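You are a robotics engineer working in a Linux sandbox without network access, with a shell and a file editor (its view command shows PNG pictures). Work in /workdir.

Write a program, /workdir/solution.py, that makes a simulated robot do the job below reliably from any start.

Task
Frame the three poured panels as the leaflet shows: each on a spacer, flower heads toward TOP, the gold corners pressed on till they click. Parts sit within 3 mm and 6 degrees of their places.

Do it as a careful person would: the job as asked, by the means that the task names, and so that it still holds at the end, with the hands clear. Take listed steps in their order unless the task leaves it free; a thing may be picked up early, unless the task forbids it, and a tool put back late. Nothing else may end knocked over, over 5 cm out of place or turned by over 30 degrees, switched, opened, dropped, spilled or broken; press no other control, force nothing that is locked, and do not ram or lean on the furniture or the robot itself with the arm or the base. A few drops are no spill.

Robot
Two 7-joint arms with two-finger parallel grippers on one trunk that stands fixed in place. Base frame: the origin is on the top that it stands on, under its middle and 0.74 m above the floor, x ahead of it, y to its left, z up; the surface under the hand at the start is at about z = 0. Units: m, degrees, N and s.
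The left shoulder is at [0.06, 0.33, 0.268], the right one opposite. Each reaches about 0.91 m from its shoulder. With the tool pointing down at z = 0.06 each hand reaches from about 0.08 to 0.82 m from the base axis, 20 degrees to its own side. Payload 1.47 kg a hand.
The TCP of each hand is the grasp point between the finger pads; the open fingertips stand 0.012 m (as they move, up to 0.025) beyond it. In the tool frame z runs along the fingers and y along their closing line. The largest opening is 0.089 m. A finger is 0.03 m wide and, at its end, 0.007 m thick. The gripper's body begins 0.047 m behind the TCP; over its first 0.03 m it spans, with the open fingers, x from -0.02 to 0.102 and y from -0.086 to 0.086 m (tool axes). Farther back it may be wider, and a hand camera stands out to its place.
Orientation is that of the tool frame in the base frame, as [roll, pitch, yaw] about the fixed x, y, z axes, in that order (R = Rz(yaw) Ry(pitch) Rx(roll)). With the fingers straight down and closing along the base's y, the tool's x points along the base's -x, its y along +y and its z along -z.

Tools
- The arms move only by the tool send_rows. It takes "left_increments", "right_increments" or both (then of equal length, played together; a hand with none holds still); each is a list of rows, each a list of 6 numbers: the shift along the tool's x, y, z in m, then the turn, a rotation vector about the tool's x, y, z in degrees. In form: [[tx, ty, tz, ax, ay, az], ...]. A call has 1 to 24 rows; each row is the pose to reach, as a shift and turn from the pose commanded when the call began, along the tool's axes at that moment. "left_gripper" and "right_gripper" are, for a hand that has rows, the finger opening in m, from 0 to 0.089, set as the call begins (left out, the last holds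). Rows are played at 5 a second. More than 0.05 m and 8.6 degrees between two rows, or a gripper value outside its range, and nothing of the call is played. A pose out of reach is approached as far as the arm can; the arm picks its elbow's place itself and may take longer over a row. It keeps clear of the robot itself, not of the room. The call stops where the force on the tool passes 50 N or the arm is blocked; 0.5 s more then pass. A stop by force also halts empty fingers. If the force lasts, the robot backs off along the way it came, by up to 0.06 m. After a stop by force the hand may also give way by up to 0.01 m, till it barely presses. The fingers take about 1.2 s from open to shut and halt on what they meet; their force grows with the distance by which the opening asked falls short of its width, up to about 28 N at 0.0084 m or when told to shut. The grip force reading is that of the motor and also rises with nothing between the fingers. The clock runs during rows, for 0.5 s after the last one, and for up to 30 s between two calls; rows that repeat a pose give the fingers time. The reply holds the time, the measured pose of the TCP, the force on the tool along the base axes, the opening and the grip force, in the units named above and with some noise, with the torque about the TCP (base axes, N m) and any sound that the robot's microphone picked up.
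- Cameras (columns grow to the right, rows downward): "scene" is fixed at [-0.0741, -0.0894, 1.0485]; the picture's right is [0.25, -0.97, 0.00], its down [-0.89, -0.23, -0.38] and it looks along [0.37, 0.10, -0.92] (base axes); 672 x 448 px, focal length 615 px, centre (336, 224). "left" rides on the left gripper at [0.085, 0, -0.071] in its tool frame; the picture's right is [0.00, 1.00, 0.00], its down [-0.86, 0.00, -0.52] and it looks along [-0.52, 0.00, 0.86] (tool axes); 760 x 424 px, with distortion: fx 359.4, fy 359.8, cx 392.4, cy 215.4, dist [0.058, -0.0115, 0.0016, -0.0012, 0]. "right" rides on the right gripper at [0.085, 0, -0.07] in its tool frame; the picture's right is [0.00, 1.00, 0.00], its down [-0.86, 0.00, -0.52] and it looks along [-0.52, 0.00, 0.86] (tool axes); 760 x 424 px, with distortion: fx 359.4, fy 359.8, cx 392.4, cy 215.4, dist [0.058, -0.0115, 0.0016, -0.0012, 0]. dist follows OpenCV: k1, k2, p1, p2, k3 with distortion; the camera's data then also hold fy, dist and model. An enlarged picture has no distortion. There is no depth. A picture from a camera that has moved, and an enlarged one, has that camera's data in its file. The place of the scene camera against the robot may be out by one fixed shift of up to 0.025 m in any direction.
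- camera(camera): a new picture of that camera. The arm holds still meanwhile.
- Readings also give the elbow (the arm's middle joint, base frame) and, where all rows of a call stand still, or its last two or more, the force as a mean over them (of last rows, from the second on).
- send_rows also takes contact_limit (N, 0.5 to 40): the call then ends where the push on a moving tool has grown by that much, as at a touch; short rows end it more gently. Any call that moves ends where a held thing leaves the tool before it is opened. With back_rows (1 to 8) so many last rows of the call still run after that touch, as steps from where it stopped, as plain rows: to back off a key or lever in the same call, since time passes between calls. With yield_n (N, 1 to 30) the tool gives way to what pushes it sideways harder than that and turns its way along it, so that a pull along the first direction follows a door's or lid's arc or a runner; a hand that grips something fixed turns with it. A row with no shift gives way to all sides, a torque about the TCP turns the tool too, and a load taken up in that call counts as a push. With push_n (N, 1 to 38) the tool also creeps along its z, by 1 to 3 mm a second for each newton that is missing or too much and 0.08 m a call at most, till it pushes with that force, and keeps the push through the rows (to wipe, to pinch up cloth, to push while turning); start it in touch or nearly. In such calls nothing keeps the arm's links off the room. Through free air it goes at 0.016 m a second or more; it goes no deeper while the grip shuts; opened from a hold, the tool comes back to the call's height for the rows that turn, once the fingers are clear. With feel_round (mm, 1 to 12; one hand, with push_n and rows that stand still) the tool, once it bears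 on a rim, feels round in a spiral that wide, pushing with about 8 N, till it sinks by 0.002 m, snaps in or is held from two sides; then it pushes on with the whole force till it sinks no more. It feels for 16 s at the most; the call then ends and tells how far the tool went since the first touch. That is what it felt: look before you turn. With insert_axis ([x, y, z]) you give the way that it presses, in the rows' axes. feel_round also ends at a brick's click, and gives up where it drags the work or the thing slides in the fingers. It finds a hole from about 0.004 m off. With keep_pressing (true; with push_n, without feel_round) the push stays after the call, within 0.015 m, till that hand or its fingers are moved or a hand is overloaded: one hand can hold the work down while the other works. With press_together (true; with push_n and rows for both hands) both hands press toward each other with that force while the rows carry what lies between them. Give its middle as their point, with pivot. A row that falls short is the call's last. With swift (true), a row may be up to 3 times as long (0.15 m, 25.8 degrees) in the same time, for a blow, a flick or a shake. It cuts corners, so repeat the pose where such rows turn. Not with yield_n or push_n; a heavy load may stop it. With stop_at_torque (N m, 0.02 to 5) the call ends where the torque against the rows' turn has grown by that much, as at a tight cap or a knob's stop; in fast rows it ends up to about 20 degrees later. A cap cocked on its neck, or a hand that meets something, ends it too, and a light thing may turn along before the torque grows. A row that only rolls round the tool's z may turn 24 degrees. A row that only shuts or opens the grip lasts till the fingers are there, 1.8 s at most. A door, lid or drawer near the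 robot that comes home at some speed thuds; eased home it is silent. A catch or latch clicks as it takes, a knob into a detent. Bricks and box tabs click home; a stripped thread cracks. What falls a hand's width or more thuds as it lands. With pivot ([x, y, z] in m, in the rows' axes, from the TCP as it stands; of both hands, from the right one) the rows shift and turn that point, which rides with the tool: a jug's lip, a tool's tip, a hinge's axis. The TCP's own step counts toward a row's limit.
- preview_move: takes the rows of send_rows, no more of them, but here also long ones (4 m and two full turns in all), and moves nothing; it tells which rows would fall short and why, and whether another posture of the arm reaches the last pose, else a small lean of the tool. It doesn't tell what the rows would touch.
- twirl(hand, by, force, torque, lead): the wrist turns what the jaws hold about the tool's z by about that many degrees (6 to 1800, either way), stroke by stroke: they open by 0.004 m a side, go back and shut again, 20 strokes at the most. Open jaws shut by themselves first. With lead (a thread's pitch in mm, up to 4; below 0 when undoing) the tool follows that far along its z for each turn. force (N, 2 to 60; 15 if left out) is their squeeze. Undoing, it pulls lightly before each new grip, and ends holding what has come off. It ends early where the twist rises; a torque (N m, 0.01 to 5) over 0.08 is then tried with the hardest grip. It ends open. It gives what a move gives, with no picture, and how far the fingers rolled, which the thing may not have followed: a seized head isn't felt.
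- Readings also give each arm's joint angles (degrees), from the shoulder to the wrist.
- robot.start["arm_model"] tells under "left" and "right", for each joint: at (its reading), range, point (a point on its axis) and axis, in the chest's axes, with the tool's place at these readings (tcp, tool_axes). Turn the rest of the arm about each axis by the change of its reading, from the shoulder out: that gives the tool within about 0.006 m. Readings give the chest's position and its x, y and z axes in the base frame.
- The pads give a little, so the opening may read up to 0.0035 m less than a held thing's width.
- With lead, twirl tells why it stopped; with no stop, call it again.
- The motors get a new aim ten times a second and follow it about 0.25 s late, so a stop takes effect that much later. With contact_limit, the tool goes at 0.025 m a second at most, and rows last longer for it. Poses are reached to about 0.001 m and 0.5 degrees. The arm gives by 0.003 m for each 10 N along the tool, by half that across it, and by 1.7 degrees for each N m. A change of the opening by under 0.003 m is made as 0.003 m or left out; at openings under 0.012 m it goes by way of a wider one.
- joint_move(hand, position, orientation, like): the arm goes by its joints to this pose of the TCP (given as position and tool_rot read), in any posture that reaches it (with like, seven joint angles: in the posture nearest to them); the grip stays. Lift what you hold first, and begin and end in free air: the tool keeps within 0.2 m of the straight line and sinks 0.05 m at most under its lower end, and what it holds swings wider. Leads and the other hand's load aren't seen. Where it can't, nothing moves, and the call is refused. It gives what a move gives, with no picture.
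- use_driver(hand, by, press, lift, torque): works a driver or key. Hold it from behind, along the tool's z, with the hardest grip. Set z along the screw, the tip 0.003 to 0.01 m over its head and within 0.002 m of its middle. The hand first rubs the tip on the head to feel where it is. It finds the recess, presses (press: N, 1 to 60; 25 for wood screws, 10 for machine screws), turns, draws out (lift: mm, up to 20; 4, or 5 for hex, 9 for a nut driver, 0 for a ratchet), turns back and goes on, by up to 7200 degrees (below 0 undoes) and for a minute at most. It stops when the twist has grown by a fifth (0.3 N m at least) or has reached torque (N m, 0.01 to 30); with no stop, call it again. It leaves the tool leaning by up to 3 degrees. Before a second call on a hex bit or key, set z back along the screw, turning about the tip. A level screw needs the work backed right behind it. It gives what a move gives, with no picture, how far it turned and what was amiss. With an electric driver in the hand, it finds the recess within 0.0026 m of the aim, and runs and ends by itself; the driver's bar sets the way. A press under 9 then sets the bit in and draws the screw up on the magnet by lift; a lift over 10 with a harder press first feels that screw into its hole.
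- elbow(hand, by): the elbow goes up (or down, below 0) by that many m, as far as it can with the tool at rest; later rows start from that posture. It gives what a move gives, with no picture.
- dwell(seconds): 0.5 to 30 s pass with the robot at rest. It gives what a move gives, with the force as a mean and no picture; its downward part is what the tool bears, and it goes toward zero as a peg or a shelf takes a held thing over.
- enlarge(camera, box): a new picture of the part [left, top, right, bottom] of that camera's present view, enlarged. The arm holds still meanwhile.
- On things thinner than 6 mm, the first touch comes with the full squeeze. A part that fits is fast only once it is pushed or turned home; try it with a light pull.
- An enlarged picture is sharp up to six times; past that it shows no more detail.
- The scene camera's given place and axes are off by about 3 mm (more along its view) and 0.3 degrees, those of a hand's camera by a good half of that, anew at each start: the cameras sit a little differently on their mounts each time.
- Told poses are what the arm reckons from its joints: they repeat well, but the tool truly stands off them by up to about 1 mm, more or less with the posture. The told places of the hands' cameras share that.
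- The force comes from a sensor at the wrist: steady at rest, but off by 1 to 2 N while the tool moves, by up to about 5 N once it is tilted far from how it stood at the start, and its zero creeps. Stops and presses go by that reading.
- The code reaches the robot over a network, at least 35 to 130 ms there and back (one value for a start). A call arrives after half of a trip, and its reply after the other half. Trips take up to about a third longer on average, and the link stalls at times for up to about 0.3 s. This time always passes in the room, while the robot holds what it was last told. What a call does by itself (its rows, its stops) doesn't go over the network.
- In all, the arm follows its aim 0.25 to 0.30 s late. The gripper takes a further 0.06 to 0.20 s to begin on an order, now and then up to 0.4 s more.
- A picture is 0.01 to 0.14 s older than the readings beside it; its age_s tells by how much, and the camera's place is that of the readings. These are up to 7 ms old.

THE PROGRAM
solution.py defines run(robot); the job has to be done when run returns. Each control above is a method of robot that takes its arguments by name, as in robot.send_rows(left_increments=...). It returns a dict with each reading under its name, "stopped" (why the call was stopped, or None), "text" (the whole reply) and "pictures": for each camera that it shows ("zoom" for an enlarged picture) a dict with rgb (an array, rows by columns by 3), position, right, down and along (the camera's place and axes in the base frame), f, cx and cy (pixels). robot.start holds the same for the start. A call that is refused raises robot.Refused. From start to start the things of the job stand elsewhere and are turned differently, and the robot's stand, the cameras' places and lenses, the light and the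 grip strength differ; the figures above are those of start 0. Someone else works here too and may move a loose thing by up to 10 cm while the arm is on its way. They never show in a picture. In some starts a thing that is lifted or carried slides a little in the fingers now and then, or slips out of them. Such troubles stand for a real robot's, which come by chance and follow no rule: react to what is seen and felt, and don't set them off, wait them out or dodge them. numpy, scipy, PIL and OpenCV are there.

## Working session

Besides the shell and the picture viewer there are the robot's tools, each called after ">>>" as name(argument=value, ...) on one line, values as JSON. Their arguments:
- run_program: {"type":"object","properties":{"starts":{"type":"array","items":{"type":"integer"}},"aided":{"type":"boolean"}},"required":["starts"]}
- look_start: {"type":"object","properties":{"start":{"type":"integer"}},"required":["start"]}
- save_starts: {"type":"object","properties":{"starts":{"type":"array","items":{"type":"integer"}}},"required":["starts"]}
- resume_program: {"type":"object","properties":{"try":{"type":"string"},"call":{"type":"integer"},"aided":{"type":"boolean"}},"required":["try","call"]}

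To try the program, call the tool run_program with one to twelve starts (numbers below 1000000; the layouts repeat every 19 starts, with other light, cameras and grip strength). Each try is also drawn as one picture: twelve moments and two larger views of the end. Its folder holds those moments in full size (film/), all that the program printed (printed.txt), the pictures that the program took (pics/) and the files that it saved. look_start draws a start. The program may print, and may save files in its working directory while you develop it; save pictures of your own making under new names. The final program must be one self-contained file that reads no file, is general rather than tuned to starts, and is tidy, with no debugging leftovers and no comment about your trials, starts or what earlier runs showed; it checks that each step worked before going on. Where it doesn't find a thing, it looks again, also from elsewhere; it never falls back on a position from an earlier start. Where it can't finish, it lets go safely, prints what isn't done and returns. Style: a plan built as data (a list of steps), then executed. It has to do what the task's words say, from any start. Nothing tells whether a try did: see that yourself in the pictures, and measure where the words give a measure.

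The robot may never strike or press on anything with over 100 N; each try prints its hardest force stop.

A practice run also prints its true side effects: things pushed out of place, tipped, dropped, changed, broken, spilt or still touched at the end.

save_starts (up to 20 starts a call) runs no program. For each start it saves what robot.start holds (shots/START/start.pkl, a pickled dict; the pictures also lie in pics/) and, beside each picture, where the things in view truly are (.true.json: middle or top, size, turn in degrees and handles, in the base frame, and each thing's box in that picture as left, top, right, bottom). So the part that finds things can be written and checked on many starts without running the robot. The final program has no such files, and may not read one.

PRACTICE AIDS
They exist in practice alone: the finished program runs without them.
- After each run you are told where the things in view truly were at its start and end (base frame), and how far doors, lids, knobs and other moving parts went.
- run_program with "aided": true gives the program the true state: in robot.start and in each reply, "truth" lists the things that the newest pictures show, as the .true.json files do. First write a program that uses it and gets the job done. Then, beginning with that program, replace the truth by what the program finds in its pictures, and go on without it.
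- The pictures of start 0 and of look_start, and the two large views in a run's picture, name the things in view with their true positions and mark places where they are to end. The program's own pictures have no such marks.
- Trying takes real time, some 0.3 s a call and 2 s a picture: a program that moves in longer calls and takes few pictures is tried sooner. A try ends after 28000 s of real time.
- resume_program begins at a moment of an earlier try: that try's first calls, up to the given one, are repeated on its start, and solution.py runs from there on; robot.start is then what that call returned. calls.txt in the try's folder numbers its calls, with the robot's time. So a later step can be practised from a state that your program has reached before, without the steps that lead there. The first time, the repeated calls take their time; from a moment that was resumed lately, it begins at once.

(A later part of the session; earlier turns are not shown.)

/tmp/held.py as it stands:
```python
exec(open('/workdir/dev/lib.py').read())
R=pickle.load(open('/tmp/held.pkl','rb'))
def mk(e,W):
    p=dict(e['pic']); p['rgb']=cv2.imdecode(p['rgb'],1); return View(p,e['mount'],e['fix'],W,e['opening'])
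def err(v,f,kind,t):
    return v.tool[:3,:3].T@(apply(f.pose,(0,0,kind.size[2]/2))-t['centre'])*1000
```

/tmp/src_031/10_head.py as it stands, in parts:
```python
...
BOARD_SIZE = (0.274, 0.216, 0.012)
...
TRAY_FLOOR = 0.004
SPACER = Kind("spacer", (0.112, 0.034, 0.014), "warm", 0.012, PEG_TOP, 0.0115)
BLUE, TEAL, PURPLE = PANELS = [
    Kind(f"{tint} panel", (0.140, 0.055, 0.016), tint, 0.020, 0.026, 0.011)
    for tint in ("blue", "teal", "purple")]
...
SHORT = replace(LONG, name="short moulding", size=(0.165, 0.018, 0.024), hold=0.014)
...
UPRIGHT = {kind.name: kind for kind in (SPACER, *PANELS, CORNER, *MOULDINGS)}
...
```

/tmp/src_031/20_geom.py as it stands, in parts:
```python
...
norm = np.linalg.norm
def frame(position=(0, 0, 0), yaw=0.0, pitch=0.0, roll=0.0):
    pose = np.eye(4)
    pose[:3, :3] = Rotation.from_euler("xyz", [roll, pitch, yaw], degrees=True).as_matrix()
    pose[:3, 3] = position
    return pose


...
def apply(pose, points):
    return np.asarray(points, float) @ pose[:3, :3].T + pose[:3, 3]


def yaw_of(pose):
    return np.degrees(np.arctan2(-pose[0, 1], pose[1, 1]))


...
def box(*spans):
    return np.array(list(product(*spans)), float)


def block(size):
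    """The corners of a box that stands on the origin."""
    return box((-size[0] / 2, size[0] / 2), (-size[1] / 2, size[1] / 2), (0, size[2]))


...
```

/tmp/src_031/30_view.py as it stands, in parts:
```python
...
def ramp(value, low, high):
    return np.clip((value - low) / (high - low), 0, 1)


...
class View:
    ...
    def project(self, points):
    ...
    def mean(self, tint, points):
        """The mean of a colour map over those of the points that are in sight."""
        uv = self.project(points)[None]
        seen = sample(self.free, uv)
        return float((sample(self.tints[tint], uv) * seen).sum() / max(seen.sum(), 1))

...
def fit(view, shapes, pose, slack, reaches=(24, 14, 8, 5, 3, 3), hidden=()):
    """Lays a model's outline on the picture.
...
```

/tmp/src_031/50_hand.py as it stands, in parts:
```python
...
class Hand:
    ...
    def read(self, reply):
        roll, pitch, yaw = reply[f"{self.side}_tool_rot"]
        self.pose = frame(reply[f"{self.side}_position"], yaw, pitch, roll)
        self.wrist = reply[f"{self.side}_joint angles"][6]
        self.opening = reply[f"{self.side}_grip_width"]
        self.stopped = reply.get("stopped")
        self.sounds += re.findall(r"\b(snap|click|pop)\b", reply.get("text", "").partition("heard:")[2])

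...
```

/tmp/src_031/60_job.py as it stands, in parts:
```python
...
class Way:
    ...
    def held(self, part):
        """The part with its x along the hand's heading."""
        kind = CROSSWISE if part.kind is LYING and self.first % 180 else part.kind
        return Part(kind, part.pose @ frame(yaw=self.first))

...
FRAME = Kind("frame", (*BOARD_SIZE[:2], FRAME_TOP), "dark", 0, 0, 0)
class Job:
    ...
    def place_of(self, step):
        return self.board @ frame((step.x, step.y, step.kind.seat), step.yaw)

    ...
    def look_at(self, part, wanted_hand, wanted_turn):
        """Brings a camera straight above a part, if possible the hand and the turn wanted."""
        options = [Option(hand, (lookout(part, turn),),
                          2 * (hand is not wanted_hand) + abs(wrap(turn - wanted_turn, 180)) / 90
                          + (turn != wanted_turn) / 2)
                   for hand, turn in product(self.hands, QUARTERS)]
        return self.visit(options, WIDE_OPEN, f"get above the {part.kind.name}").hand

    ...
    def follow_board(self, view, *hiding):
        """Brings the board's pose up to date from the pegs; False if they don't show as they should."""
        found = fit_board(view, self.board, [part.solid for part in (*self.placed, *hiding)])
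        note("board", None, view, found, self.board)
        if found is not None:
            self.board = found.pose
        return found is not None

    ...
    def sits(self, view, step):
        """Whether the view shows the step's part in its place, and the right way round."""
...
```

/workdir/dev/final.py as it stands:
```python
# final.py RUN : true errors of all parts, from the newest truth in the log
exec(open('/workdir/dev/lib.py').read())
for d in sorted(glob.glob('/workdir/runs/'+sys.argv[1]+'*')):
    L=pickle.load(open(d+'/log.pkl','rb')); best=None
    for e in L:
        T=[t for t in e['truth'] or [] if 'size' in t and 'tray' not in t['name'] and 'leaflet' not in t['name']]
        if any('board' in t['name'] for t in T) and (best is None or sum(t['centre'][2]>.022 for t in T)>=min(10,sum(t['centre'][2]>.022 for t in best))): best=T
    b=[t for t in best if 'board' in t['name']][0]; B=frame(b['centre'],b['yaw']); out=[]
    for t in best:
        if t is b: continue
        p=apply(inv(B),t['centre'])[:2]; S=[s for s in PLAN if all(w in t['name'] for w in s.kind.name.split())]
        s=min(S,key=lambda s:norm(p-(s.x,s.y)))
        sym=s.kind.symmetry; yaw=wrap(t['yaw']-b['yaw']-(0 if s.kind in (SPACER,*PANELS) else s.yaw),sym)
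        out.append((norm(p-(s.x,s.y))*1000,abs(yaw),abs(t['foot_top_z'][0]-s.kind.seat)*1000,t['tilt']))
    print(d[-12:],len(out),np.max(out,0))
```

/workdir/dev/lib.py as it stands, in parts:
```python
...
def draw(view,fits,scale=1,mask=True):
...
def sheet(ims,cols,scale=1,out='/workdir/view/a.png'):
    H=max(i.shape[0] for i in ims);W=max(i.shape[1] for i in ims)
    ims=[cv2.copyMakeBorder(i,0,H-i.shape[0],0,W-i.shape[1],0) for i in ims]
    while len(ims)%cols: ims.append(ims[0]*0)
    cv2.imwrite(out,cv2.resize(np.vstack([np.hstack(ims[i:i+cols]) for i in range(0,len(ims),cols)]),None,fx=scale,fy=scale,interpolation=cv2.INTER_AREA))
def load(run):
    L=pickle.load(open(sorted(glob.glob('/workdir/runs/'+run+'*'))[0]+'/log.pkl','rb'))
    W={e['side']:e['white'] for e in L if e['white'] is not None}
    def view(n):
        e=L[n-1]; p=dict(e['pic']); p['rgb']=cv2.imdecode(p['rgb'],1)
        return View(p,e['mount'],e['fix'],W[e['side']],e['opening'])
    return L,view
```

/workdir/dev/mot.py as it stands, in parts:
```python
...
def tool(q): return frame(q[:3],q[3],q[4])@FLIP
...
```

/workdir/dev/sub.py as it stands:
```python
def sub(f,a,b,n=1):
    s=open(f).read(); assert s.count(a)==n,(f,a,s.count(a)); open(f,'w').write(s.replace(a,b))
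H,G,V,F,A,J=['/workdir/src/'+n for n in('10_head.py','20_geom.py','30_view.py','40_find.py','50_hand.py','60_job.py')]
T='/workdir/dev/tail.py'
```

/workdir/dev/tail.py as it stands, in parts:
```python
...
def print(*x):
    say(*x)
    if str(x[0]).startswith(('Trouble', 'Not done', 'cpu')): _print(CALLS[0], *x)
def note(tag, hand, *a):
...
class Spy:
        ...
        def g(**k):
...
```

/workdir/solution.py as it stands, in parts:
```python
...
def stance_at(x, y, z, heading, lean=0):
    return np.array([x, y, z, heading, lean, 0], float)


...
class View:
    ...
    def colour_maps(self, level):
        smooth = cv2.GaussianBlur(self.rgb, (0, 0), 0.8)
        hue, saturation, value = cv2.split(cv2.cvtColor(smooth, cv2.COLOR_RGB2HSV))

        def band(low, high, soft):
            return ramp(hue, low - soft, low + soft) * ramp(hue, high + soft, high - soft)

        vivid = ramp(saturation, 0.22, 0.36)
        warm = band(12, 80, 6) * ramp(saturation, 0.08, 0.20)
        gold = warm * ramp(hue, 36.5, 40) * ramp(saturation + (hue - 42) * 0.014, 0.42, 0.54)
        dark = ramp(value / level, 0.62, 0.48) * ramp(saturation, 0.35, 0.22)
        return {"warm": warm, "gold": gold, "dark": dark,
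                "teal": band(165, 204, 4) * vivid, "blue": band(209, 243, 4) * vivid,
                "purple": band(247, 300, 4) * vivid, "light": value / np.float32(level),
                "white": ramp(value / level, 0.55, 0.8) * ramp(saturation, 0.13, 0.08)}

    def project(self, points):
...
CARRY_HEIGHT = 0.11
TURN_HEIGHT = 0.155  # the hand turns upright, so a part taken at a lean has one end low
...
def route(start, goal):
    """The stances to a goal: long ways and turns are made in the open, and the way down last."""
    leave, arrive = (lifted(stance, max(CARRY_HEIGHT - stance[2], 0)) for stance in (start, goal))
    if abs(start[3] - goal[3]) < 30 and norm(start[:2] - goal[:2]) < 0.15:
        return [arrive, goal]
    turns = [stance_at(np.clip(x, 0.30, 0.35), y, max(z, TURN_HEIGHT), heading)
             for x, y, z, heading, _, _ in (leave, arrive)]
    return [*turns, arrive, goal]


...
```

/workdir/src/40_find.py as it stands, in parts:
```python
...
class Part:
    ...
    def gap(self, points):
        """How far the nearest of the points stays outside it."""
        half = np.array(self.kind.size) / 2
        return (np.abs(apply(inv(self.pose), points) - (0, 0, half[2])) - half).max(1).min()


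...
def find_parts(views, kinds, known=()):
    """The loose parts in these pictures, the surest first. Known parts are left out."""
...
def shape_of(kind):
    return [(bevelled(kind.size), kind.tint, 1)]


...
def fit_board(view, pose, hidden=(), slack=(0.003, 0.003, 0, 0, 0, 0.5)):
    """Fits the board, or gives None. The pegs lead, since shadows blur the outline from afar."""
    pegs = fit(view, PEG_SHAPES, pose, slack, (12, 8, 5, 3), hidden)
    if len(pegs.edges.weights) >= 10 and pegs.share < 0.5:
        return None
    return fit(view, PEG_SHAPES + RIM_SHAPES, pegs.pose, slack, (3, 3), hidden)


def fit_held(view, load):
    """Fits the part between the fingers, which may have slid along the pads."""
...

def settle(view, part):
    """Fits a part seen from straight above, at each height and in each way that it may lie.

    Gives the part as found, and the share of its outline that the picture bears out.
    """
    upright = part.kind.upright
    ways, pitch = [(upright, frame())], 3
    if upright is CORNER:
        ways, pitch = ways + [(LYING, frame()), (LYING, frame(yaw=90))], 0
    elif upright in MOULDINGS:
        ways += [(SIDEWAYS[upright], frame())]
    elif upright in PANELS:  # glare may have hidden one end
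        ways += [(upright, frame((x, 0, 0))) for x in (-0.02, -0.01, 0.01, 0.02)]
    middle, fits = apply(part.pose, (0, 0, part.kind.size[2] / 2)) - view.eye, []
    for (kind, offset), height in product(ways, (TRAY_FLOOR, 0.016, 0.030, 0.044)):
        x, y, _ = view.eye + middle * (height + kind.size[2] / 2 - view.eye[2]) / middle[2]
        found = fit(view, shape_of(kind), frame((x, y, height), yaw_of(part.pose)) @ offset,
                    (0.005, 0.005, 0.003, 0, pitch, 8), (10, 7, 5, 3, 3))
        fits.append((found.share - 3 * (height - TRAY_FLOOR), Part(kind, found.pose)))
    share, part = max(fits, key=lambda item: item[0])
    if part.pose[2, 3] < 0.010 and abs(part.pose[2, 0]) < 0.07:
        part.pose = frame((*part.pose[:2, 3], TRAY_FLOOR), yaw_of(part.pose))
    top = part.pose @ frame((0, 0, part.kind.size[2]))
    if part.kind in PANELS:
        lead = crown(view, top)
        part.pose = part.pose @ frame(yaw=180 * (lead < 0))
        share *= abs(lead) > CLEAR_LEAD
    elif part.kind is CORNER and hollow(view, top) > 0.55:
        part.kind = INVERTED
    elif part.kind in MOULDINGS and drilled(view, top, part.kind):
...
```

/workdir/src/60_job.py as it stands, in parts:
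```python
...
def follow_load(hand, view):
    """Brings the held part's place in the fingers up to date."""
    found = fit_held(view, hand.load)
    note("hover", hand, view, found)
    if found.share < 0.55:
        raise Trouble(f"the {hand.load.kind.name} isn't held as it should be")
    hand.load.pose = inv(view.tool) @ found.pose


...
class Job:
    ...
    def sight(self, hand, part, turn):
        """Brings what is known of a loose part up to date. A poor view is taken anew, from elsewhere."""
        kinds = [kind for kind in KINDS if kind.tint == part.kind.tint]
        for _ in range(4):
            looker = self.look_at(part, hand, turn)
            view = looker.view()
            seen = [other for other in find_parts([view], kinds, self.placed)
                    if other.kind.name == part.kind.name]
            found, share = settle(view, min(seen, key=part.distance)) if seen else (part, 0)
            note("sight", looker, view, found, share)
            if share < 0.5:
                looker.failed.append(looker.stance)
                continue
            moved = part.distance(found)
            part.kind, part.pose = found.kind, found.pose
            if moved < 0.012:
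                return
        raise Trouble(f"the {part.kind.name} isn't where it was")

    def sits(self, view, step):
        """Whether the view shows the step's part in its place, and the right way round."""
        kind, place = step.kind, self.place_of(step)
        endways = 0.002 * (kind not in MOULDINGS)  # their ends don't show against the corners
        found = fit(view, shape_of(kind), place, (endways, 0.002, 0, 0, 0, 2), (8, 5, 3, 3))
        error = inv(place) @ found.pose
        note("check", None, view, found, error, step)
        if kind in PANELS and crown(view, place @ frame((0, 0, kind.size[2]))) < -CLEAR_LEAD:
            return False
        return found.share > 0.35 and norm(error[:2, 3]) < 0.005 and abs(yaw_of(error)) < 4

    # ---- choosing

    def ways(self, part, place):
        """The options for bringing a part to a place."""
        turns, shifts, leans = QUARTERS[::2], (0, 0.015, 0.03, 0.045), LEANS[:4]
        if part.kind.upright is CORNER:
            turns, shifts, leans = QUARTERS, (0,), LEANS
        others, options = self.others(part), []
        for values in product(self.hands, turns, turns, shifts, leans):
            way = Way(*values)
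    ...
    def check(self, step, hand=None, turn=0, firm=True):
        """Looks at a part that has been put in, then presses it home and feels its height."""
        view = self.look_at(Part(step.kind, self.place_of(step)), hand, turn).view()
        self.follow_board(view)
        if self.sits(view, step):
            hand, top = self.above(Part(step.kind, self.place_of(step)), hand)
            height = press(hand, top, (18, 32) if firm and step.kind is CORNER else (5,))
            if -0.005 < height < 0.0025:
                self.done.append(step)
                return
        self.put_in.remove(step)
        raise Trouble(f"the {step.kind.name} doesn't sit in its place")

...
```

```bash
cd /workdir; cat > /tmp/t.py <<'P'
exec(open('/workdir/dev/lib.py').read())
import re,collections
S=collections.defaultdict(list)
for f in glob.glob('runs/0[23][0189]_*/log.txt'):
    whole=False
    for l in open(f):
        if ' whole ' in l: whole=int(l.split('/')[1].split()[0])
        m=re.match(r' *\d+/(\d+) +check +(.{6}) \[(.*?)\] (\d+) (\S+)',l)
        if m: S[m[2],whole==int(m[1])].append((float(m[5]),f.split('/')[1],int(m[1]),m[3]))
for k,v in sorted(S.items()):
    v.sort(); print(k,len(v),np.percentile([x[0] for x in v],[0,2,10,50]).round(2),v[:3])
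ims=[]
for sh,r,n,_ in S['short ',False][:3]+S['long m',False][:1]:
    L,view=load(r); v=view(n); T=L[n-1]['truth']
    t=min([t for t in T if 'moulding' in t['name'] and 'tray' not in t['name']],key=lambda t:norm(v.project(np.array([t['centre']]))-(380,200)))
    k=UPRIGHT[t['name']]
    f=fit(v,shape_of(k),frame((*t['centre'][:2],0.012),t['yaw']),(0,0.002,0,0,0,2),(8,5,3,3)); ims.append(draw(v,[f],1))
sheet(ims,2)
P
rm -f view/a.png; python3 /tmp/t.py
```

```text
('blue p', False) 48 [0.7  0.72 0.82 0.88] [(0.7, '029_start80', 25, '-0.   0.3  0.1'), (0.72, '028_start61', 25, '-1.5 -0.7  0. '), (0.76, '028_start70', 25, '-0.3 -0.5 -0.2')]
('blue p', True) 42 [0.5  0.52 0.61 0.69] [(0.5, '031_start98', 72, ' 0.6 -0.9 -0.1'), (0.52, '028_start60', 71, ' 0.7 -0.6 -0.1'), (0.55, '030_start94', 15, '-0.6 -0.7 -0.7')]
('corner', False) 271 [0.52 0.61 0.69 0.84] [(0.52, '020_start40', 98, '0.1 0.5 0.6'), (0.53, '028_start67', 71, '0.  0.6 0.1'), (0.58, '028_start67', 69, ' 0.4  0.7 -0.3')]
('corner', True) 168 [0.   0.   0.   0.23] [(0.0, '020_start39', 84, ' 0. -0.  0.'), (0.0, '020_start39', 84, '-0.  0.  0.'), (0.0, '020_start40', 96, ' 0.  0. -0.')]
('long m', False) 92 [0.46 0.52 0.63 0.82] [(0.46, '020_start56', 55, '-0.   0.2  0.2'), (0.48, '031_start132', 64, '0.  0.3 0.1'), (0.53, '020_start39', 74, '-0.   0.4  0.2')]
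('long m', True) 84 [0.42 0.44 0.46 0.7 ] [(0.42, '020_start46', 86, '-0.   0.4  0.1'), (0.43, '020_start44', 72, '0.3 0.  0. '), (0.45, '020_start56', 74, ' 0.  -0.3  0. ')]
('purple', False) 48 [0.62 0.65 0.67 0.86] [(0.62, '028_start70', 31, '-0.9  0.   0.3'), (0.65, '020_start50', 31, ' 0.4  0.9 -0. '), (0.65, '028_start69', 31, ' 0.6  0.8 -0.3')]
('purple', True) 42 [0.4  0.46 0.54 0.66] [(0.4, '020_start54', 77, '-0.5 -0.2  0.3'), (0.47, '020_start39', 84, '-1.3  0.3  0.3'), (0.49, '029_start77', 74, '-1.1  0.8 -0.2')]
('short ', False) 88 [0.34 0.56 0.7  0.82] [(0.34, '031_start151', 77, ' 0.  -0.7  1.6'), (0.51, '031_start132', 73, '0.  0.  0.2'), (0.58, '030_start94', 14, ' 0.  -0.5 -0. ')]
('short ', True) 84 [0.5  0.54 0.7  0.87] [(0.5, '020_start54', 77, ' 0.  -0.5  0.3'), (0.54, '020_start44', 72, '0.3 0.4 0.2'), (0.54, '031_start98', 72, ' 0.   0.3 -0.1')]
('spacer', False) 144 [0.91 0.97 1.   1.  ] [(0.91, '029_start82', 16, '0.5 0.2 0.1'), (0.92, '028_start60', 16, ' 0.4  0.2 -0.2'), (0.96, '028_start70', 16, ' 0.5 -0.3 -0. ')]
('teal p', False) 47 [0.56 0.57 0.6  0.69] [(0.56, '020_start55', 28, ' 1.3 -0.1 -0.4'), (0.57, '028_start70', 28, '-0.1 -0.2 -0.4'), (0.59, '028_start61', 28, '-1.2 -0.9 -0.1')]
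('teal p', True) 42 [0.4  0.45 0.5  0.64] [(0.4, '031_start90', 68, ' 0.3 -0.1  0.5'), (0.46, '028_start71', 69, ' 0.4  0.  -0.4'), (0.48, '031_start85', 96, ' 0.1  0.9 -0. ')]
```

View /workdir/view/a.png

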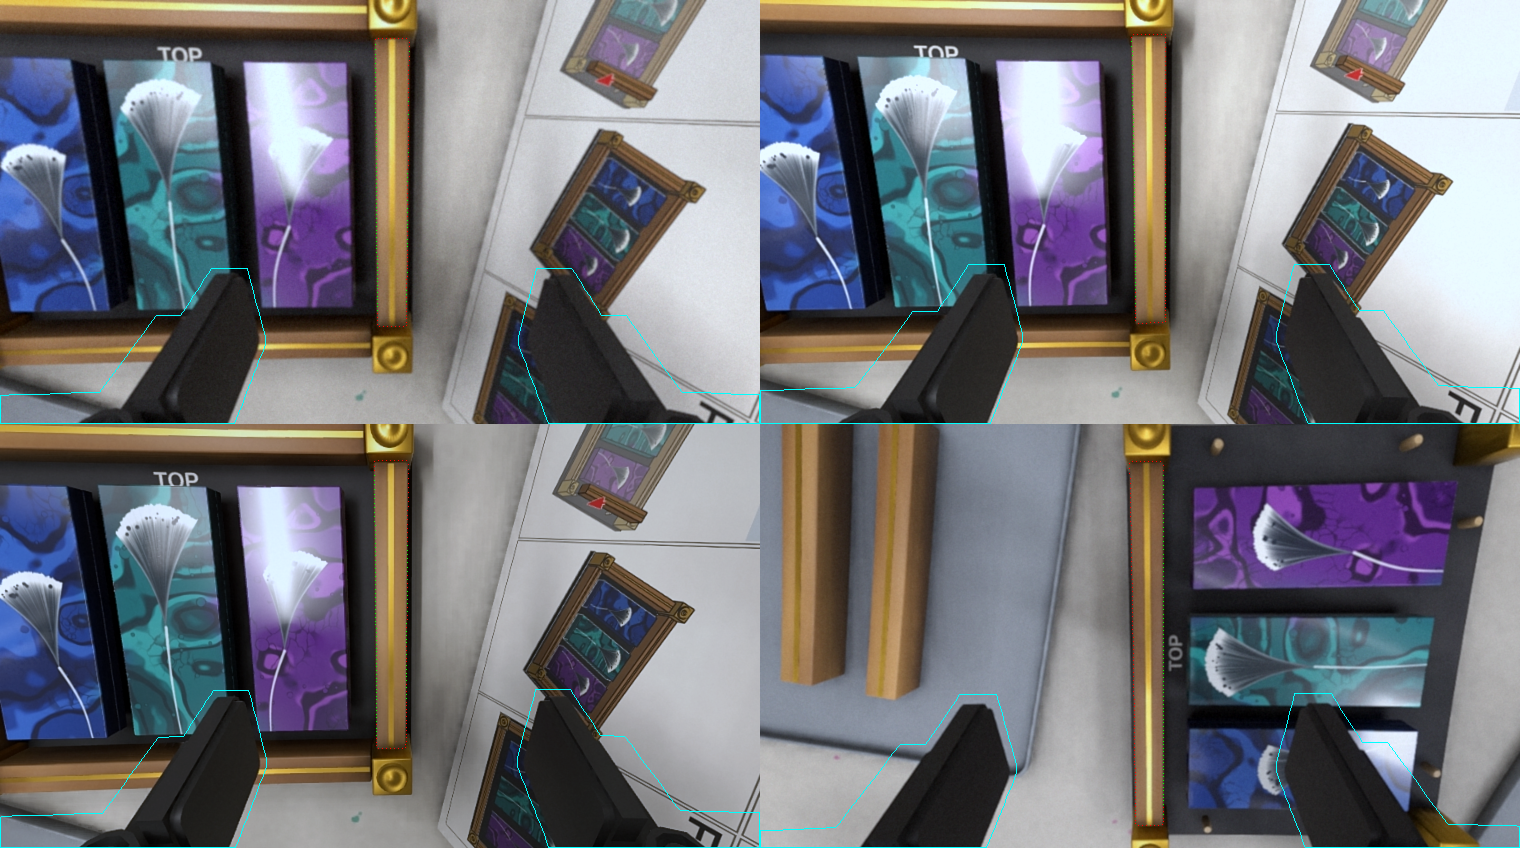

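```bash
cd /workdir; cat > /tmp/t.py <<'P'
exec(open('/workdir/dev/lib.py').read())
import re,collections
S=collections.defaultdict(list)
names={k.name[:6]:k for k in UPRIGHT.values()}
def cov(v,k,pose):
    xs,ys=(np.linspace(-0.4,0.4,9)*s for s in k.size[:2])
    return v.mean(k.tint,apply(pose,box(xs,ys,k.size[2:])))
for f in sorted(glob.glob('runs/0[23][189]_*/log.txt')):
    L,view=load(f.split('/')[1]); whole=False; seen=set()
    for l in open(f):
        if ' whole ' in l: whole=int(l.split('/')[1].split()[0])
        m=re.match(r' *\d+/(\d+) +check +(.{6}) \[(.*?)\] (\d+) (\S+)',l)
        if not m: continue
        n=int(m[1]); k=names[m[2]]
        if (n,k) in seen or k in (SPACER,BLUE,PURPLE): continue
        seen.add((n,k)); v=view(n)
        T=[t for t in L[n-1]['truth'] if 'size' in t and all(w in t['name'] for w in k.name.split()) and abs(t['centre'][2]-k.seat-k.size[2]/2)<0.002]
        if not T: continue
        if whole!=n: T=[min(T,key=lambda t:norm(v.project(np.array([t['centre']]))-(380,200)))]
        for t in T:
            p=frame((*t['centre'][:2],k.seat),t['yaw'])
            S[m[2],whole==n].append([cov(v,k,p@frame((0,y,0))) for y in (0,0.002,-0.006,0.006)])
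for k,v in sorted(S.items()):
    v=np.array(v); print(k,len(v),np.percentile(v[:,0],[0,5,50]).round(2),np.percentile(v[:,1],[0,5,50]).round(2),'off',np.percentile(v[:,2:],[50,90,100]).round(2))
P
python3 /tmp/t.py
```

```text
('corner', False) 205 [0.95 0.99 1.  ] [0.88 0.89 0.99] off [0.78 0.81 0.9 ]
('corner', True) 124 [0.   0.   0.46] [0.   0.   0.42] off [0.33 0.8  0.89]
('long m', False) 70 [0.96 0.98 1.  ] [0.91 0.93 1.  ] off [0.77 0.83 0.87]
('long m', True) 62 [0.91 0.93 1.  ] [0.82 0.9  0.98] off [0.77 1.   1.  ]
('short ', False) 65 [0.95 0.97 1.  ] [0.88 0.9  1.  ] off [0.77 0.81 0.89]
('short ', True) 62 [0.93 0.99 1.  ] [0.82 0.86 1.  ] off [0.89 1.   1.  ]
('teal p', False) 36 [0.3  0.31 0.37] [0.28 0.29 0.36] off [0.37 0.4  0.42]
('teal p', True) 31 [0.21 0.22 0.35] [0.21 0.23 0.34] off [0.35 0.44 0.47]
```

```bash
cd /workdir; cat > /tmp/e.py <<'P'
exec(open('/workdir/dev/sub.py').read())
sub(J,'''        return found.share > 0.35 and norm(error[:2, 3]) < 0.005 and abs(yaw_of(error)) < 4
''','''        face = box(*(np.linspace(-0.4, 0.4, 9) * side for side in kind.size[:2]), kind.size[2:])
        shows = found.share > 0.35 or view.mean(kind.tint, apply(found.pose, face)) > 0.9
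        return shows and norm(error[:2, 3]) < 0.005 and abs(yaw_of(error)) < 4
''')
sub(J,'''        view = self.look_at(Part(step.kind, self.place_of(step)), hand, turn).view()
        self.follow_board(view)
        if self.sits(view, step):
''','''        if self.shows_in_place(step, hand, turn):
''')
sub(J,'''    # ---- choosing
''','''    def shows_in_place(self, step, hand, turn):
        """Looks at a step's place from close by, and from other sides if the part doesn't show."""
        for _ in range(3):
            looker = self.look_at(Part(step.kind, self.place_of(step)), hand, turn)
            view = looker.view()
            self.follow_board(view)
            if self.sits(view, step):
                return True
            looker.failed.append(looker.stance)
        return False

    # ---- choosing
''')
sub(J,"    if found.share < 0.55:\n","    if found.share < (0.4 if hand.load.kind in PANELS else 0.55):\n")
sub(F,'''def settle(view, part):''','''def settle(view, part, floor):''')
sub(F,'''product(ways, (TRAY_FLOOR, 0.016, 0.030, 0.044)):
''','''product(ways, floor + np.array([0, 0.012, 0.026, 0.040])):
''')
sub(F,"3 * (height - TRAY_FLOOR)","3 * (height - floor)")
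sub(F,'''    if part.pose[2, 3] < 0.010 and abs(part.pose[2, 0]) < 0.07:
        part.pose = frame((*part.pose[:2, 3], TRAY_FLOOR), yaw_of(part.pose))''','''    if part.pose[2, 3] < floor + 0.006 and abs(part.pose[2, 0]) < 0.07:
        part.pose = frame((*part.pose[:2, 3], floor), yaw_of(part.pose))''')
sub(J,'''            found, share = settle(view, min(seen, key=part.distance)) if seen else (part, 0)
''','''            found, share = min(seen, key=part.distance, default=None), 0
            if found is not None:
                on_board = Part(FRAME, self.board).gap([found.pose[:3, 3]]) < 0
                found, share = settle(view, found, BOARD_SIZE[2] if on_board else TRAY_FLOOR)
''')
sub(J,'note("sight", looker, view, found, share)','note("sight", looker, view, found or part, share)')
P
python3 /tmp/e.py; cat > /tmp/t.py <<'P'
exec(open('/workdir/dev/lib.py').read())
L,view=load('031_start151')
for n in (86,87,88,89,90,91,92,93,94,95,96,97,98):
    v=view(n); seen=[p for p in find_parts([v],[SHORT],[]) if norm(p.pose[:2,3]-(0.421,-0.253))<0.03]
    if not seen: print(n,'-'); continue
    p,s=settle(v,seen[0],0.012); print(n,p.kind.size,p.kind.hold,p.pose[:3,3]*1000,s)
P
python3 /tmp/t.py
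```

```text
86 (0.165, 0.024, 0.018) 0 [ 423.93 -272.01   12.  ] 0.8431372549019608
87 (0.165, 0.024, 0.018) 0 [ 420.31 -241.39   12.  ] 0.8703703703703703
88 -
89 (0.165, 0.024, 0.018) 0 [ 425.03 -272.55   12.  ] 0.8716216216216216
90 -
91 -
92 (0.165, 0.024, 0.018) 0 [ 419.93 -241.92   12.  ] 0.8636363636363636Traceback (most recent call last):
  File "/tmp/t.py", line 6, in <module>
    p,s=settle(v,seen[0],0.012); print(n,p.kind.size,p.kind.hold,p.pose[:3,3]*1000,s)
        ~~~~~~^^^^^^^^^^^^^^^^^
  File "/workdir/src/40_find.py", line 210, in settle
    elif part.kind in MOULDINGS and drilled(view, top, part.kind):
                                    ~~~~~~~^^^^^^^^^^^^^^^^^^^^^^
  File "/workdir/src/40_find.py", line 247, in drilled
    note("holes", None, round(contrast, 2))
    ^^^^
NameError: name 'note' is not defined. Did you mean: 'None'?
```

```bash
cd /workdir; cat > /tmp/t.py <<'P'
exec(open('/workdir/dev/lib.py').read())
L,view=load('031_start151')
ims=[]
for n in (86,87):
    v=view(n); g=lambda a: cv2.cvtColor((np.clip(a,0,1)*255).astype(np.uint8),cv2.COLOR_GRAY2BGR)[:,230:560]
    ims+=[draw(v,[],1,False)[:,230:560],g(v.tints['warm']),g(v.tints['warm']*ramp(v.tints['light'],0.15,0.25)),g(v.tints['warm']*ramp(v.tints['light'],0.22,0.34))]
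    hsv=cv2.cvtColor(cv2.GaussianBlur(v.rgb,(0,0),0.8),cv2.COLOR_RGB2HSV)
    print(np.c_[np.arange(350,440,4),hsv[200,350:440:4,:2],v.tints['light'][200,350:440:4]].T)
sheet(ims,4)
P
rm -f view/a.png; python3 /tmp/t.py
```

```text
[[350.   354.   358.   362.   366.   370.   374.   378.   382.   386.   390.   394.   398.   402.   406.   410.   414.   418.   422.   426.   430.   434.   438.  ]
 [ 28.98  39.66  33.51  48.73  23.45  34.04  39.81  16.38  36.54  28.55  31.04  30.88  36.89  42.99  34.02  29.08  29.58  30.18 192.52 225.71 228.36 340.13  29.19]
 [  0.03   0.04   0.04   0.02   0.03   0.05   0.06   0.02   0.28   0.48   0.49   0.49   0.55   0.68   0.49   0.42   0.44   0.39   0.04   0.08   0.05   0.11   0.3 ]
 [  0.74   0.74   0.72   0.7    0.69   0.57   0.41   0.3    0.1    0.55   0.78   0.79   0.86   1.01   0.84   0.81   0.77   0.46   0.22   0.22   0.18   0.11   0.07]]
[[350.   354.   358.   362.   366.   370.   374.   378.   382.   386.   390.   394.   398.   402.   406.   410.   414.   418.   422.   426.   430.   434.   438.  ]
 [308.62 340.72   6.87 340.14 253.34 248.16  24.37  29.47  28.54  31.86  44.26  40.44  32.96  32.39  32.14  27.87  26.02  36.51  37.41  31.82  32.7  355.01  11.88]
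 [  0.3    0.25   0.13   0.07   0.06   0.06   0.27   0.35   0.34   0.4    0.64   0.59   0.48   0.5    0.48   0.54   0.1    0.08   0.08   0.03   0.02   0.01   0.02]
 [  0.18   0.06   0.07   0.12   0.19   0.24   0.36   0.81   0.86   0.85   1.     0.93   0.81   0.8    0.7    0.12   0.23   0.34   0.42   0.65   0.71   0.73   0.75]]
```

View /workdir/view/a.png

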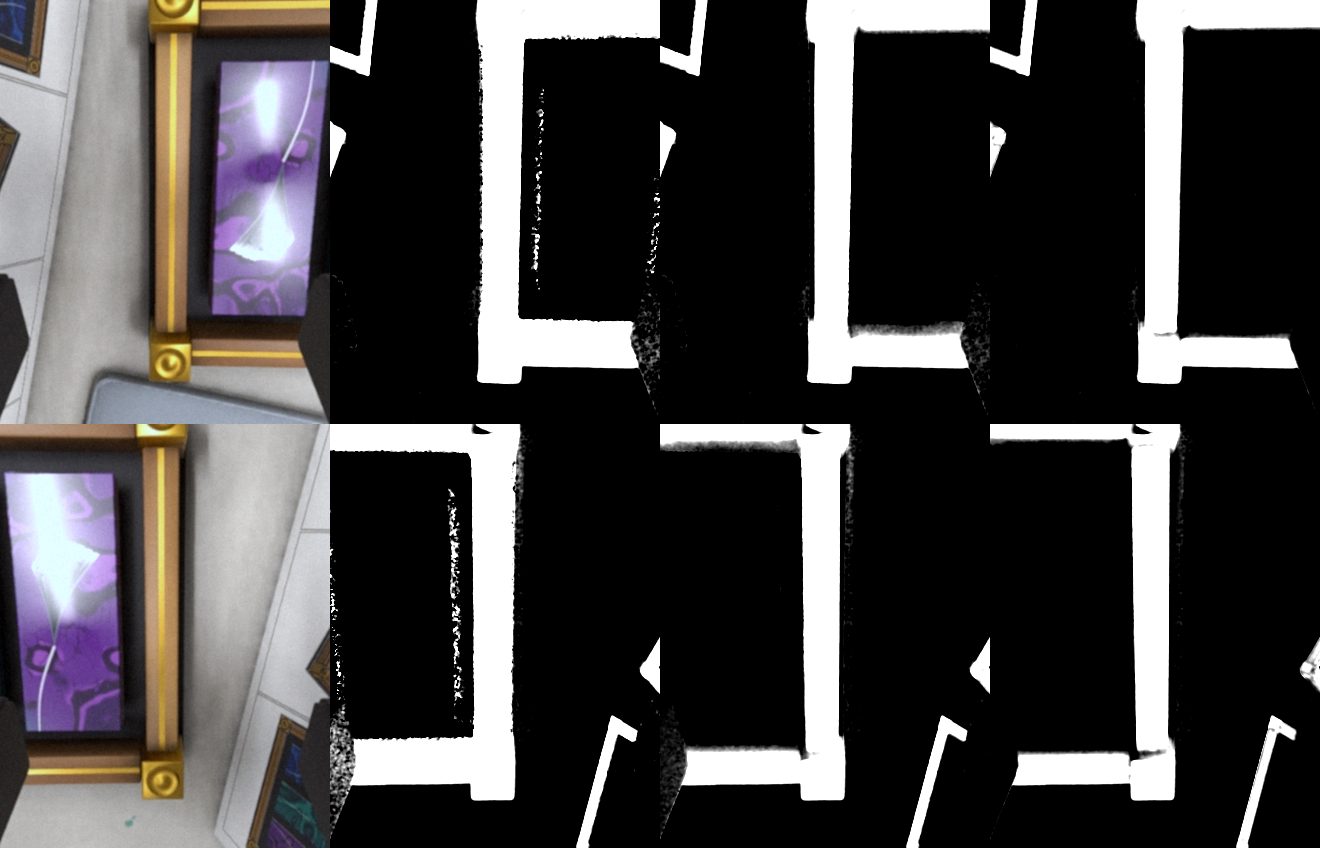

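```bash
cd /workdir; cat > /tmp/t2.py <<'P'
exec(open('/tmp/held.py').read())
import collections
note=lambda *a:None
O=collections.defaultdict(list)
for r,n,e,W,t in R:
    name,pose=e['load']
    if 'panel' in name: continue
    v=mk(e,W); k=UPRIGHT[name]; w=v.tints['warm']
    B=[x for x in e['truth'] if 'board' in x['name']]
    for lo,hi in ((-1,0),(0.10,0.18),(0.13,0.22)):
        v.tints['warm']=w*ramp(v.tints['light'],lo,hi).astype(np.float32)
        f=fit_held(v,Part(k,pose)); O[name,lo].append(np.r_[err(v,f,k,t),f.share])
        if B and name=='spacer':
            P=frame((*B[0]['centre'][:2],0),B[0]['yaw']); g=fit_board(v,P,[apply(f.pose,block(k.size))])
            if g: O['board',lo].append(np.r_[v.tool[:3,:3].T@(g.pose[:3,3]-P[:3,3])*1000,g.share])
for key,a in sorted(O.items()):
    a=np.array(a); print(key,len(a),'x',np.percentile(a[:,0],[0,5,50,95,100]).round(1),'y',np.percentile(a[:,1],[0,50,100]).round(1),'z',np.percentile(a[:,2],[0,50,100]).round(1),'share',np.percentile(a[:,3],[0,5,50]).round(2))
L,view=load('031_start151')
for lo,hi in ((0.10,0.18),(0.13,0.22)):
  for n in (77,86,87,89,92,93,94,95,96,97,98):
    v=view(n); v.tints['warm']=v.tints['warm']*ramp(v.tints['light'],lo,hi).astype(np.float32)
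    p,s=settle(v,Part(SHORT,frame((0.423,-0.253,0.004),99)),0.012); print(n,p.kind.size,p.kind.hold,p.pose[:3,3]*1000,round(s,2))
P
python3 /tmp/t2.py
```

```text
('board', -1) 102 x [-2.  -0.9  0.   1.2  1.5] y [-2.1  0.2  1.2] z [-0.1  0.   0.2] share [0.34 0.53 0.86]
('board', 0.1) 102 x [-2.  -0.9  0.   1.2  1.5] y [-2.1  0.2  1.2] z [-0.1  0.   0.2] share [0.33 0.53 0.86]
('board', 0.13) 103 x [-2.  -0.9  0.   1.2  1.5] y [-2.1  0.2  1.2] z [-0.1  0.   0.2] share [0.34 0.53 0.86]
('corner', -1) 140 x [-2.2 -1.2 -0.2  0.7  1.1] y [-1.5  0.2  1.4] z [-1.2 -0.   1.2] share [0.73 0.87 1.  ]
('corner', 0.1) 140 x [-2.2 -1.2 -0.2  0.7  1.1] y [-1.5  0.2  1.5] z [-1.2 -0.   1.2] share [0.73 0.89 1.  ]
('corner', 0.13) 140 x [-2.2 -1.2 -0.2  0.7  1.1] y [-1.6  0.2  1.5] z [-1.2  0.   1.3] share [0.73 0.87 1.  ]
('long moulding', -1) 70 x [-1.3 -0.9 -0.   1.   1.8] y [-1.5  0.1  2.3] z [-2.2 -0.1  6.1] share [0.82 0.84 0.93]
('long moulding', 0.1) 70 x [-1.3 -0.9 -0.   1.1  1.8] y [-1.4  0.1  2.3] z [-2.1 -0.1  6.1] share [0.83 0.85 0.94]
('long moulding', 0.13) 70 x [-1.3 -0.9 -0.   1.   1.8] y [-1.5  0.1  2.3] z [-1.9 -0.   6.2] share [0.83 0.86 0.94]
('short moulding', -1) 65 x [-1.4 -1.1 -0.3  0.8  1. ] y [-2.  -0.2  1.7] z [-1.1  0.2  1.3] share [0.9  0.92 0.99]
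('short moulding', 0.1) 65 x [-1.4 -1.1 -0.3  0.8  1. ] y [-2.  -0.2  1.8] z [-1.1  0.2  1.2] share [0.91 0.93 1.  ]
('short moulding', 0.13) 65 x [-1.4 -1.1 -0.3  0.8  1. ] y [-2.  -0.2  1.8] z [-1.1  0.2  1.1] share [0.91 0.94 1.  ]
('spacer', -1) 111 x [-2.4 -1.   0.   1.1  1.9] y [-1.9  0.2  1.5] z [-0.8  0.1  2. ] share [0.88 0.93 0.98]
('spacer', 0.1) 111 x [-2.3 -1.   0.   1.1  1.9] y [-1.9  0.2  1.5] z [-0.8  0.1  2. ] share [0.88 0.93 0.97]
('spacer', 0.13) 111 x [-2.3 -1.   0.   1.1  1.9] y [-1.9  0.2  1.5] z [-0.8  0.1  2. ] share [0.88 0.93 0.98]
77 (0.165, 0.018, 0.024) 0.014 [ 420.14 -252.37   12.  ] 0.85
86 (0.165, 0.018, 0.024) 0.014 [ 419.63 -254.61   12.  ] 0.83
87 (0.165, 0.018, 0.024) 0.014 [ 419.81 -248.66   12.  ] 0.86
89 (0.165, 0.018, 0.024) 0.014 [ 420.21 -254.44   12.  ] 0.84
92 (0.165, 0.018, 0.024) 0.014 [ 419.2  -248.74   12.  ] 0.86
93 (0.165, 0.018, 0.024) 0.014 [ 420.23 -254.12   12.  ] 0.89
94 (0.165, 0.018, 0.024) 0.014 [ 419.74 -254.65   12.  ] 0.84
95 (0.165, 0.018, 0.024) 0.014 [ 420.46 -252.53   12.  ] 0.85
96 (0.165, 0.018, 0.024) 0.014 [ 419.5  -248.56   12.  ] 0.86
97 (0.165, 0.018, 0.024) 0.014 [ 420.04 -254.92   12.  ] 0.83
98 (0.165, 0.018, 0.024) 0.014 [ 419.88 -254.66   12.  ] 0.84
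77 (0.165, 0.018, 0.024) 0.014 [ 419.58 -248.91   12.  ] 0.86
86 (0.165, 0.018, 0.024) 0.014 [ 419.63 -254.63   12.  ] 0.85
87 (0.165, 0.018, 0.024) 0.014 [ 419.81 -248.64   12.  ] 0.86
89 (0.165, 0.018, 0.024) 0.014 [ 420.21 -254.44   12.  ] 0.85
92 (0.165, 0.018, 0.024) 0.014 [ 419.2  -248.75   12.  ] 0.87
93 (0.165, 0.018, 0.024) 0.014 [ 420.24 -254.12   12.  ] 0.9
94 (0.165, 0.018, 0.024) 0.014 [ 419.74 -254.66   12.  ] 0.86
95 (0.165, 0.018, 0.024) 0.014 [ 420.46 -252.51   12.  ] 0.86
96 (0.165, 0.018, 0.024) 0.014 [ 419.5  -248.57   12.  ] 0.87
97 (0.165, 0.018, 0.024) 0.014 [ 420.03 -254.99   12.  ] 0.85
98 (0.165, 0.018, 0.024) 0.014 [ 419.87 -254.67   12.  ] 0.85
```

```bash
cd /workdir; cat > /tmp/e.py <<'P'
exec(open('/workdir/dev/sub.py').read())
sub(V,'''        vivid = ramp(saturation, 0.22, 0.36)
        warm = band(12, 80, 6) * ramp(saturation, 0.08, 0.20)
''','''        light = value / np.float32(level)
        vivid = ramp(saturation, 0.22, 0.36)
        warm = band(12, 80, 6) * ramp(saturation, 0.08, 0.20)
''')
sub(V,'''        dark = ramp(value / level, 0.62, 0.48) * ramp(saturation, 0.35, 0.22)
        return {"warm": warm, "gold": gold, "dark": dark,
                "teal": band(165, 204, 4) * vivid, "blue": band(209, 243, 4) * vivid,
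                "purple": band(247, 300, 4) * vivid, "light": value / np.float32(level),
                "white": ramp(value / level, 0.55, 0.8) * ramp(saturation, 0.13, 0.08)}
''','''        return {"light": light,
                "dark": ramp(light, 0.62, 0.48) * ramp(saturation, 0.35, 0.22),
                "warm": warm * ramp(light, 0.12, 0.20),
                "gold": gold,
                "teal": band(165, 204, 4) * vivid,
                "blue": band(209, 243, 4) * vivid,
                "purple": band(247, 300, 4) * vivid}
''')
sub(A,'''    turns = [stance_at(np.clip(x, 0.30, 0.35), y, max(z, TURN_HEIGHT), heading)
             for x, y, z, heading, _, _ in (leave, arrive)]
''','''    least = TURN_HEIGHT if abs(start[4]) > 5 else CARRY_HEIGHT
    turns = [stance_at(np.clip(x, 0.30, 0.35), y, max(z, least), heading)
             for x, y, z, heading, _, _ in (leave, arrive)]
''')
P
python3 /tmp/e.py; cat > dev/release.py <<'P'
import glob,re,sys,ast,collections
s='\n\n'.join(open(f).read().strip('\n')+'\n' for f in sorted(glob.glob('/workdir/src/*.py')))
s=''.join(l for l in s.splitlines(True) if not re.match(r'\s*note\(.*\)\s*$',l))
assert 'note' not in s
compile(s,'s','exec')
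out=sys.argv[1] if len(sys.argv)>1 else '/workdir/solution.py'
open(out,'w').write(s)
words=collections.Counter(re.findall(r'\w+',s))
tree=ast.parse(s)
for n in ast.walk(tree):
    name=n.name if isinstance(n,(ast.FunctionDef,ast.ClassDef)) else n.id if isinstance(n,ast.Name) and isinstance(n.ctx,ast.Store) else n.attr if isinstance(n,ast.Attribute) and isinstance(n.ctx,ast.Store) else None
    if name and words[name]<2: print('unused',name)
for f in ast.walk(tree):
    if isinstance(f,ast.FunctionDef):
        st={n.id for n in ast.walk(f) if isinstance(n,ast.Name) and isinstance(n.ctx,ast.Store)}|{a.arg for a in f.args.args}
        ld={n.id for n in ast.walk(f) if isinstance(n,ast.Name) and isinstance(n.ctx,ast.Load)}
        if st-ld-{'_','self'}: print('unused in',f.name,st-ld-{'_','self'})
for i,l in enumerate(s.split('\n'),1):
    if len(l)>100: print(i,len(l),l.strip()[:110])
print(len(s.split('\n')),'lines')
P
python3 dev/release.py /tmp/final.py; for r in runs/029* runs/031*; do echo -n "${r#runs/} $(grep -c -E 'HEARD.*(snap|click)' $r/log.txt) $(grep -c 'HEARD.*pop' $r/log.txt); "; done; ls runs/031_start89 | head; head -5 runs/031_start89/calls.txt; grep -c snap runs/031_start89/calls.txt
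```

```text
unused run
518 105 """The board's rough pose, with y toward the word TOP, in a list that is empty if it doesn't show."""
526 104 """The rough poses that the panels and the board's outline suggest, the same way round as before."""
623 101 spot, ring = (view.mean("light", apply(face, middle + r * circle)) for r in (0.0015, 0.0055))
633 102 contrast = max(hollow(view, face @ frame((x, 0, 0))) - hollow(view, face @ frame((0.7 * x, 0, 0)))
650 103 BODY = np.vstack([box((-0.02, 0.04), (-0.06, 0.06), (-0.047,)), box((0.11,), (-0.03, 0.03), (-0.055,)),
693 104 self.sounds += re.findall(r"\b(snap|click|pop)\b", reply.get("text", "").partition("heard:")[2])
837 110 sum(norm(old[:2] - stance[:2]) < 0.008 and norm(wrap(old[3:] - stance[3:])) < 12 for old in tried)
898 101 return min([other.gap(points) for other in others if other.distance(part) < 0.25], default=1)
929 103 """The stances that take a corner at one lean and set it down at the other, and how far it goes."""
948 102 return tuple(grasp(rolled(Part(SIDEWAYS[kind.upright], place), angle)) for angle in (-ROLL, ROLL))
952 101 """Takes hold of a part. Fingers that meet something on the way down grip higher, if they can."""
1034 104 view = look_aslant(hand, stance_of(tool_pose(grasp(rolled(part, ROLL))) @ frame((0, 0, -0.07))))
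1252 104 fits = [fit(view, shapes, guess, (0.01, 0.01, 0, 0, 0, 3), (16, 10, 6, 3)) for guess in guesses]
1261 104 """Brings the board's pose up to date from the pegs; False if they don't show as they should."""
1268 105 """Brings what is known of a loose part up to date. A poor view is taken anew, from elsewhere."""
1341 102 drawback = 10 * norm(offset) + 6 * ramp(min(other.gap(body) for other in others), 0.04, 0)
1375 101 for length, turn in product((0.015, 0.03, 0.045), range(0, 360, 45))), key=cost)
1386 103 """Takes up a part for a place, and gives the way; None if something else has to come first."""
1526 lines
029_start113 4 0; 029_start76 4 0; 029_start77 4 0; 029_start78 4 0; 029_start79 2 0; 029_start80 4 0; 029_start81 4 0; 029_start82 4 0; 029_start83 4 0; 029_start88 4 0; 029_start93 4 0; 029_start94 4 0; 031_start112 4 0; 031_start132 4 0; 031_start151 4 0; 031_start84 4 0; 031_start85 4 0; 031_start86 4 0; 031_start87 4 0; 031_start89 4 0; 031_start90 4 0; 031_start91 4 0; 031_start92 4 0; 031_start98 4 0; calls.pkl
calls.txt
film
film.png
log.pkl
log.txt
pics
printed.txt
solution.py
1 1.6 s send_rows
2 3.3 s send_rows
3 4.9 s joint_move
4 6.7 s joint_move
5 7.8 s joint_move
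0
```

```bash
cd /workdir && wc -l src/*.py && python3 dev/release.py /tmp/rel.py
```

```text
   88 src/10_head.py
  100 src/20_geom.py
  200 src/30_view.py
  248 src/40_find.py
  206 src/50_hand.py
  698 src/60_job.py
 1540 total
unused run
518 105 """The board's rough pose, with y toward the word TOP, in a list that is empty if it doesn't show."""
526 104 """The rough poses that the panels and the board's outline suggest, the same way round as before."""
623 101 spot, ring = (view.mean("light", apply(face, middle + r * circle)) for r in (0.0015, 0.0055))
633 102 contrast = max(hollow(view, face @ frame((x, 0, 0))) - hollow(view, face @ frame((0.7 * x, 0, 0)))
650 103 BODY = np.vstack([box((-0.02, 0.04), (-0.06, 0.06), (-0.047,)), box((0.11,), (-0.03, 0.03), (-0.055,)),
693 104 self.sounds += re.findall(r"\b(snap|click|pop)\b", reply.get("text", "").partition("heard:")[2])
837 110 sum(norm(old[:2] - stance[:2]) < 0.008 and norm(wrap(old[3:] - stance[3:])) < 12 for old in tried)
898 101 return min([other.gap(points) for other in others if other.distance(part) < 0.25], default=1)
929 103 """The stances that take a corner at one lean and set it down at the other, and how far it goes."""
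948 102 return tuple(grasp(rolled(Part(SIDEWAYS[kind.upright], place), angle)) for angle in (-ROLL, ROLL))
952 101 """Takes hold of a part. Fingers that meet something on the way down grip higher, if they can."""
1034 104 view = look_aslant(hand, stance_of(tool_pose(grasp(rolled(part, ROLL))) @ frame((0, 0, -0.07))))
1252 104 fits = [fit(view, shapes, guess, (0.01, 0.01, 0, 0, 0, 3), (16, 10, 6, 3)) for guess in guesses]
1261 104 """Brings the board's pose up to date from the pegs; False if they don't show as they should."""
1268 105 """Brings what is known of a loose part up to date. A poor view is taken anew, from elsewhere."""
1341 102 drawback = 10 * norm(offset) + 6 * ramp(min(other.gap(body) for other in others), 0.04, 0)
1375 101 for length, turn in product((0.015, 0.03, 0.045), range(0, 360, 45))), key=cost)
1386 103 """Takes up a part for a place, and gives the way; None if something else has to come first."""
1526 lines
```

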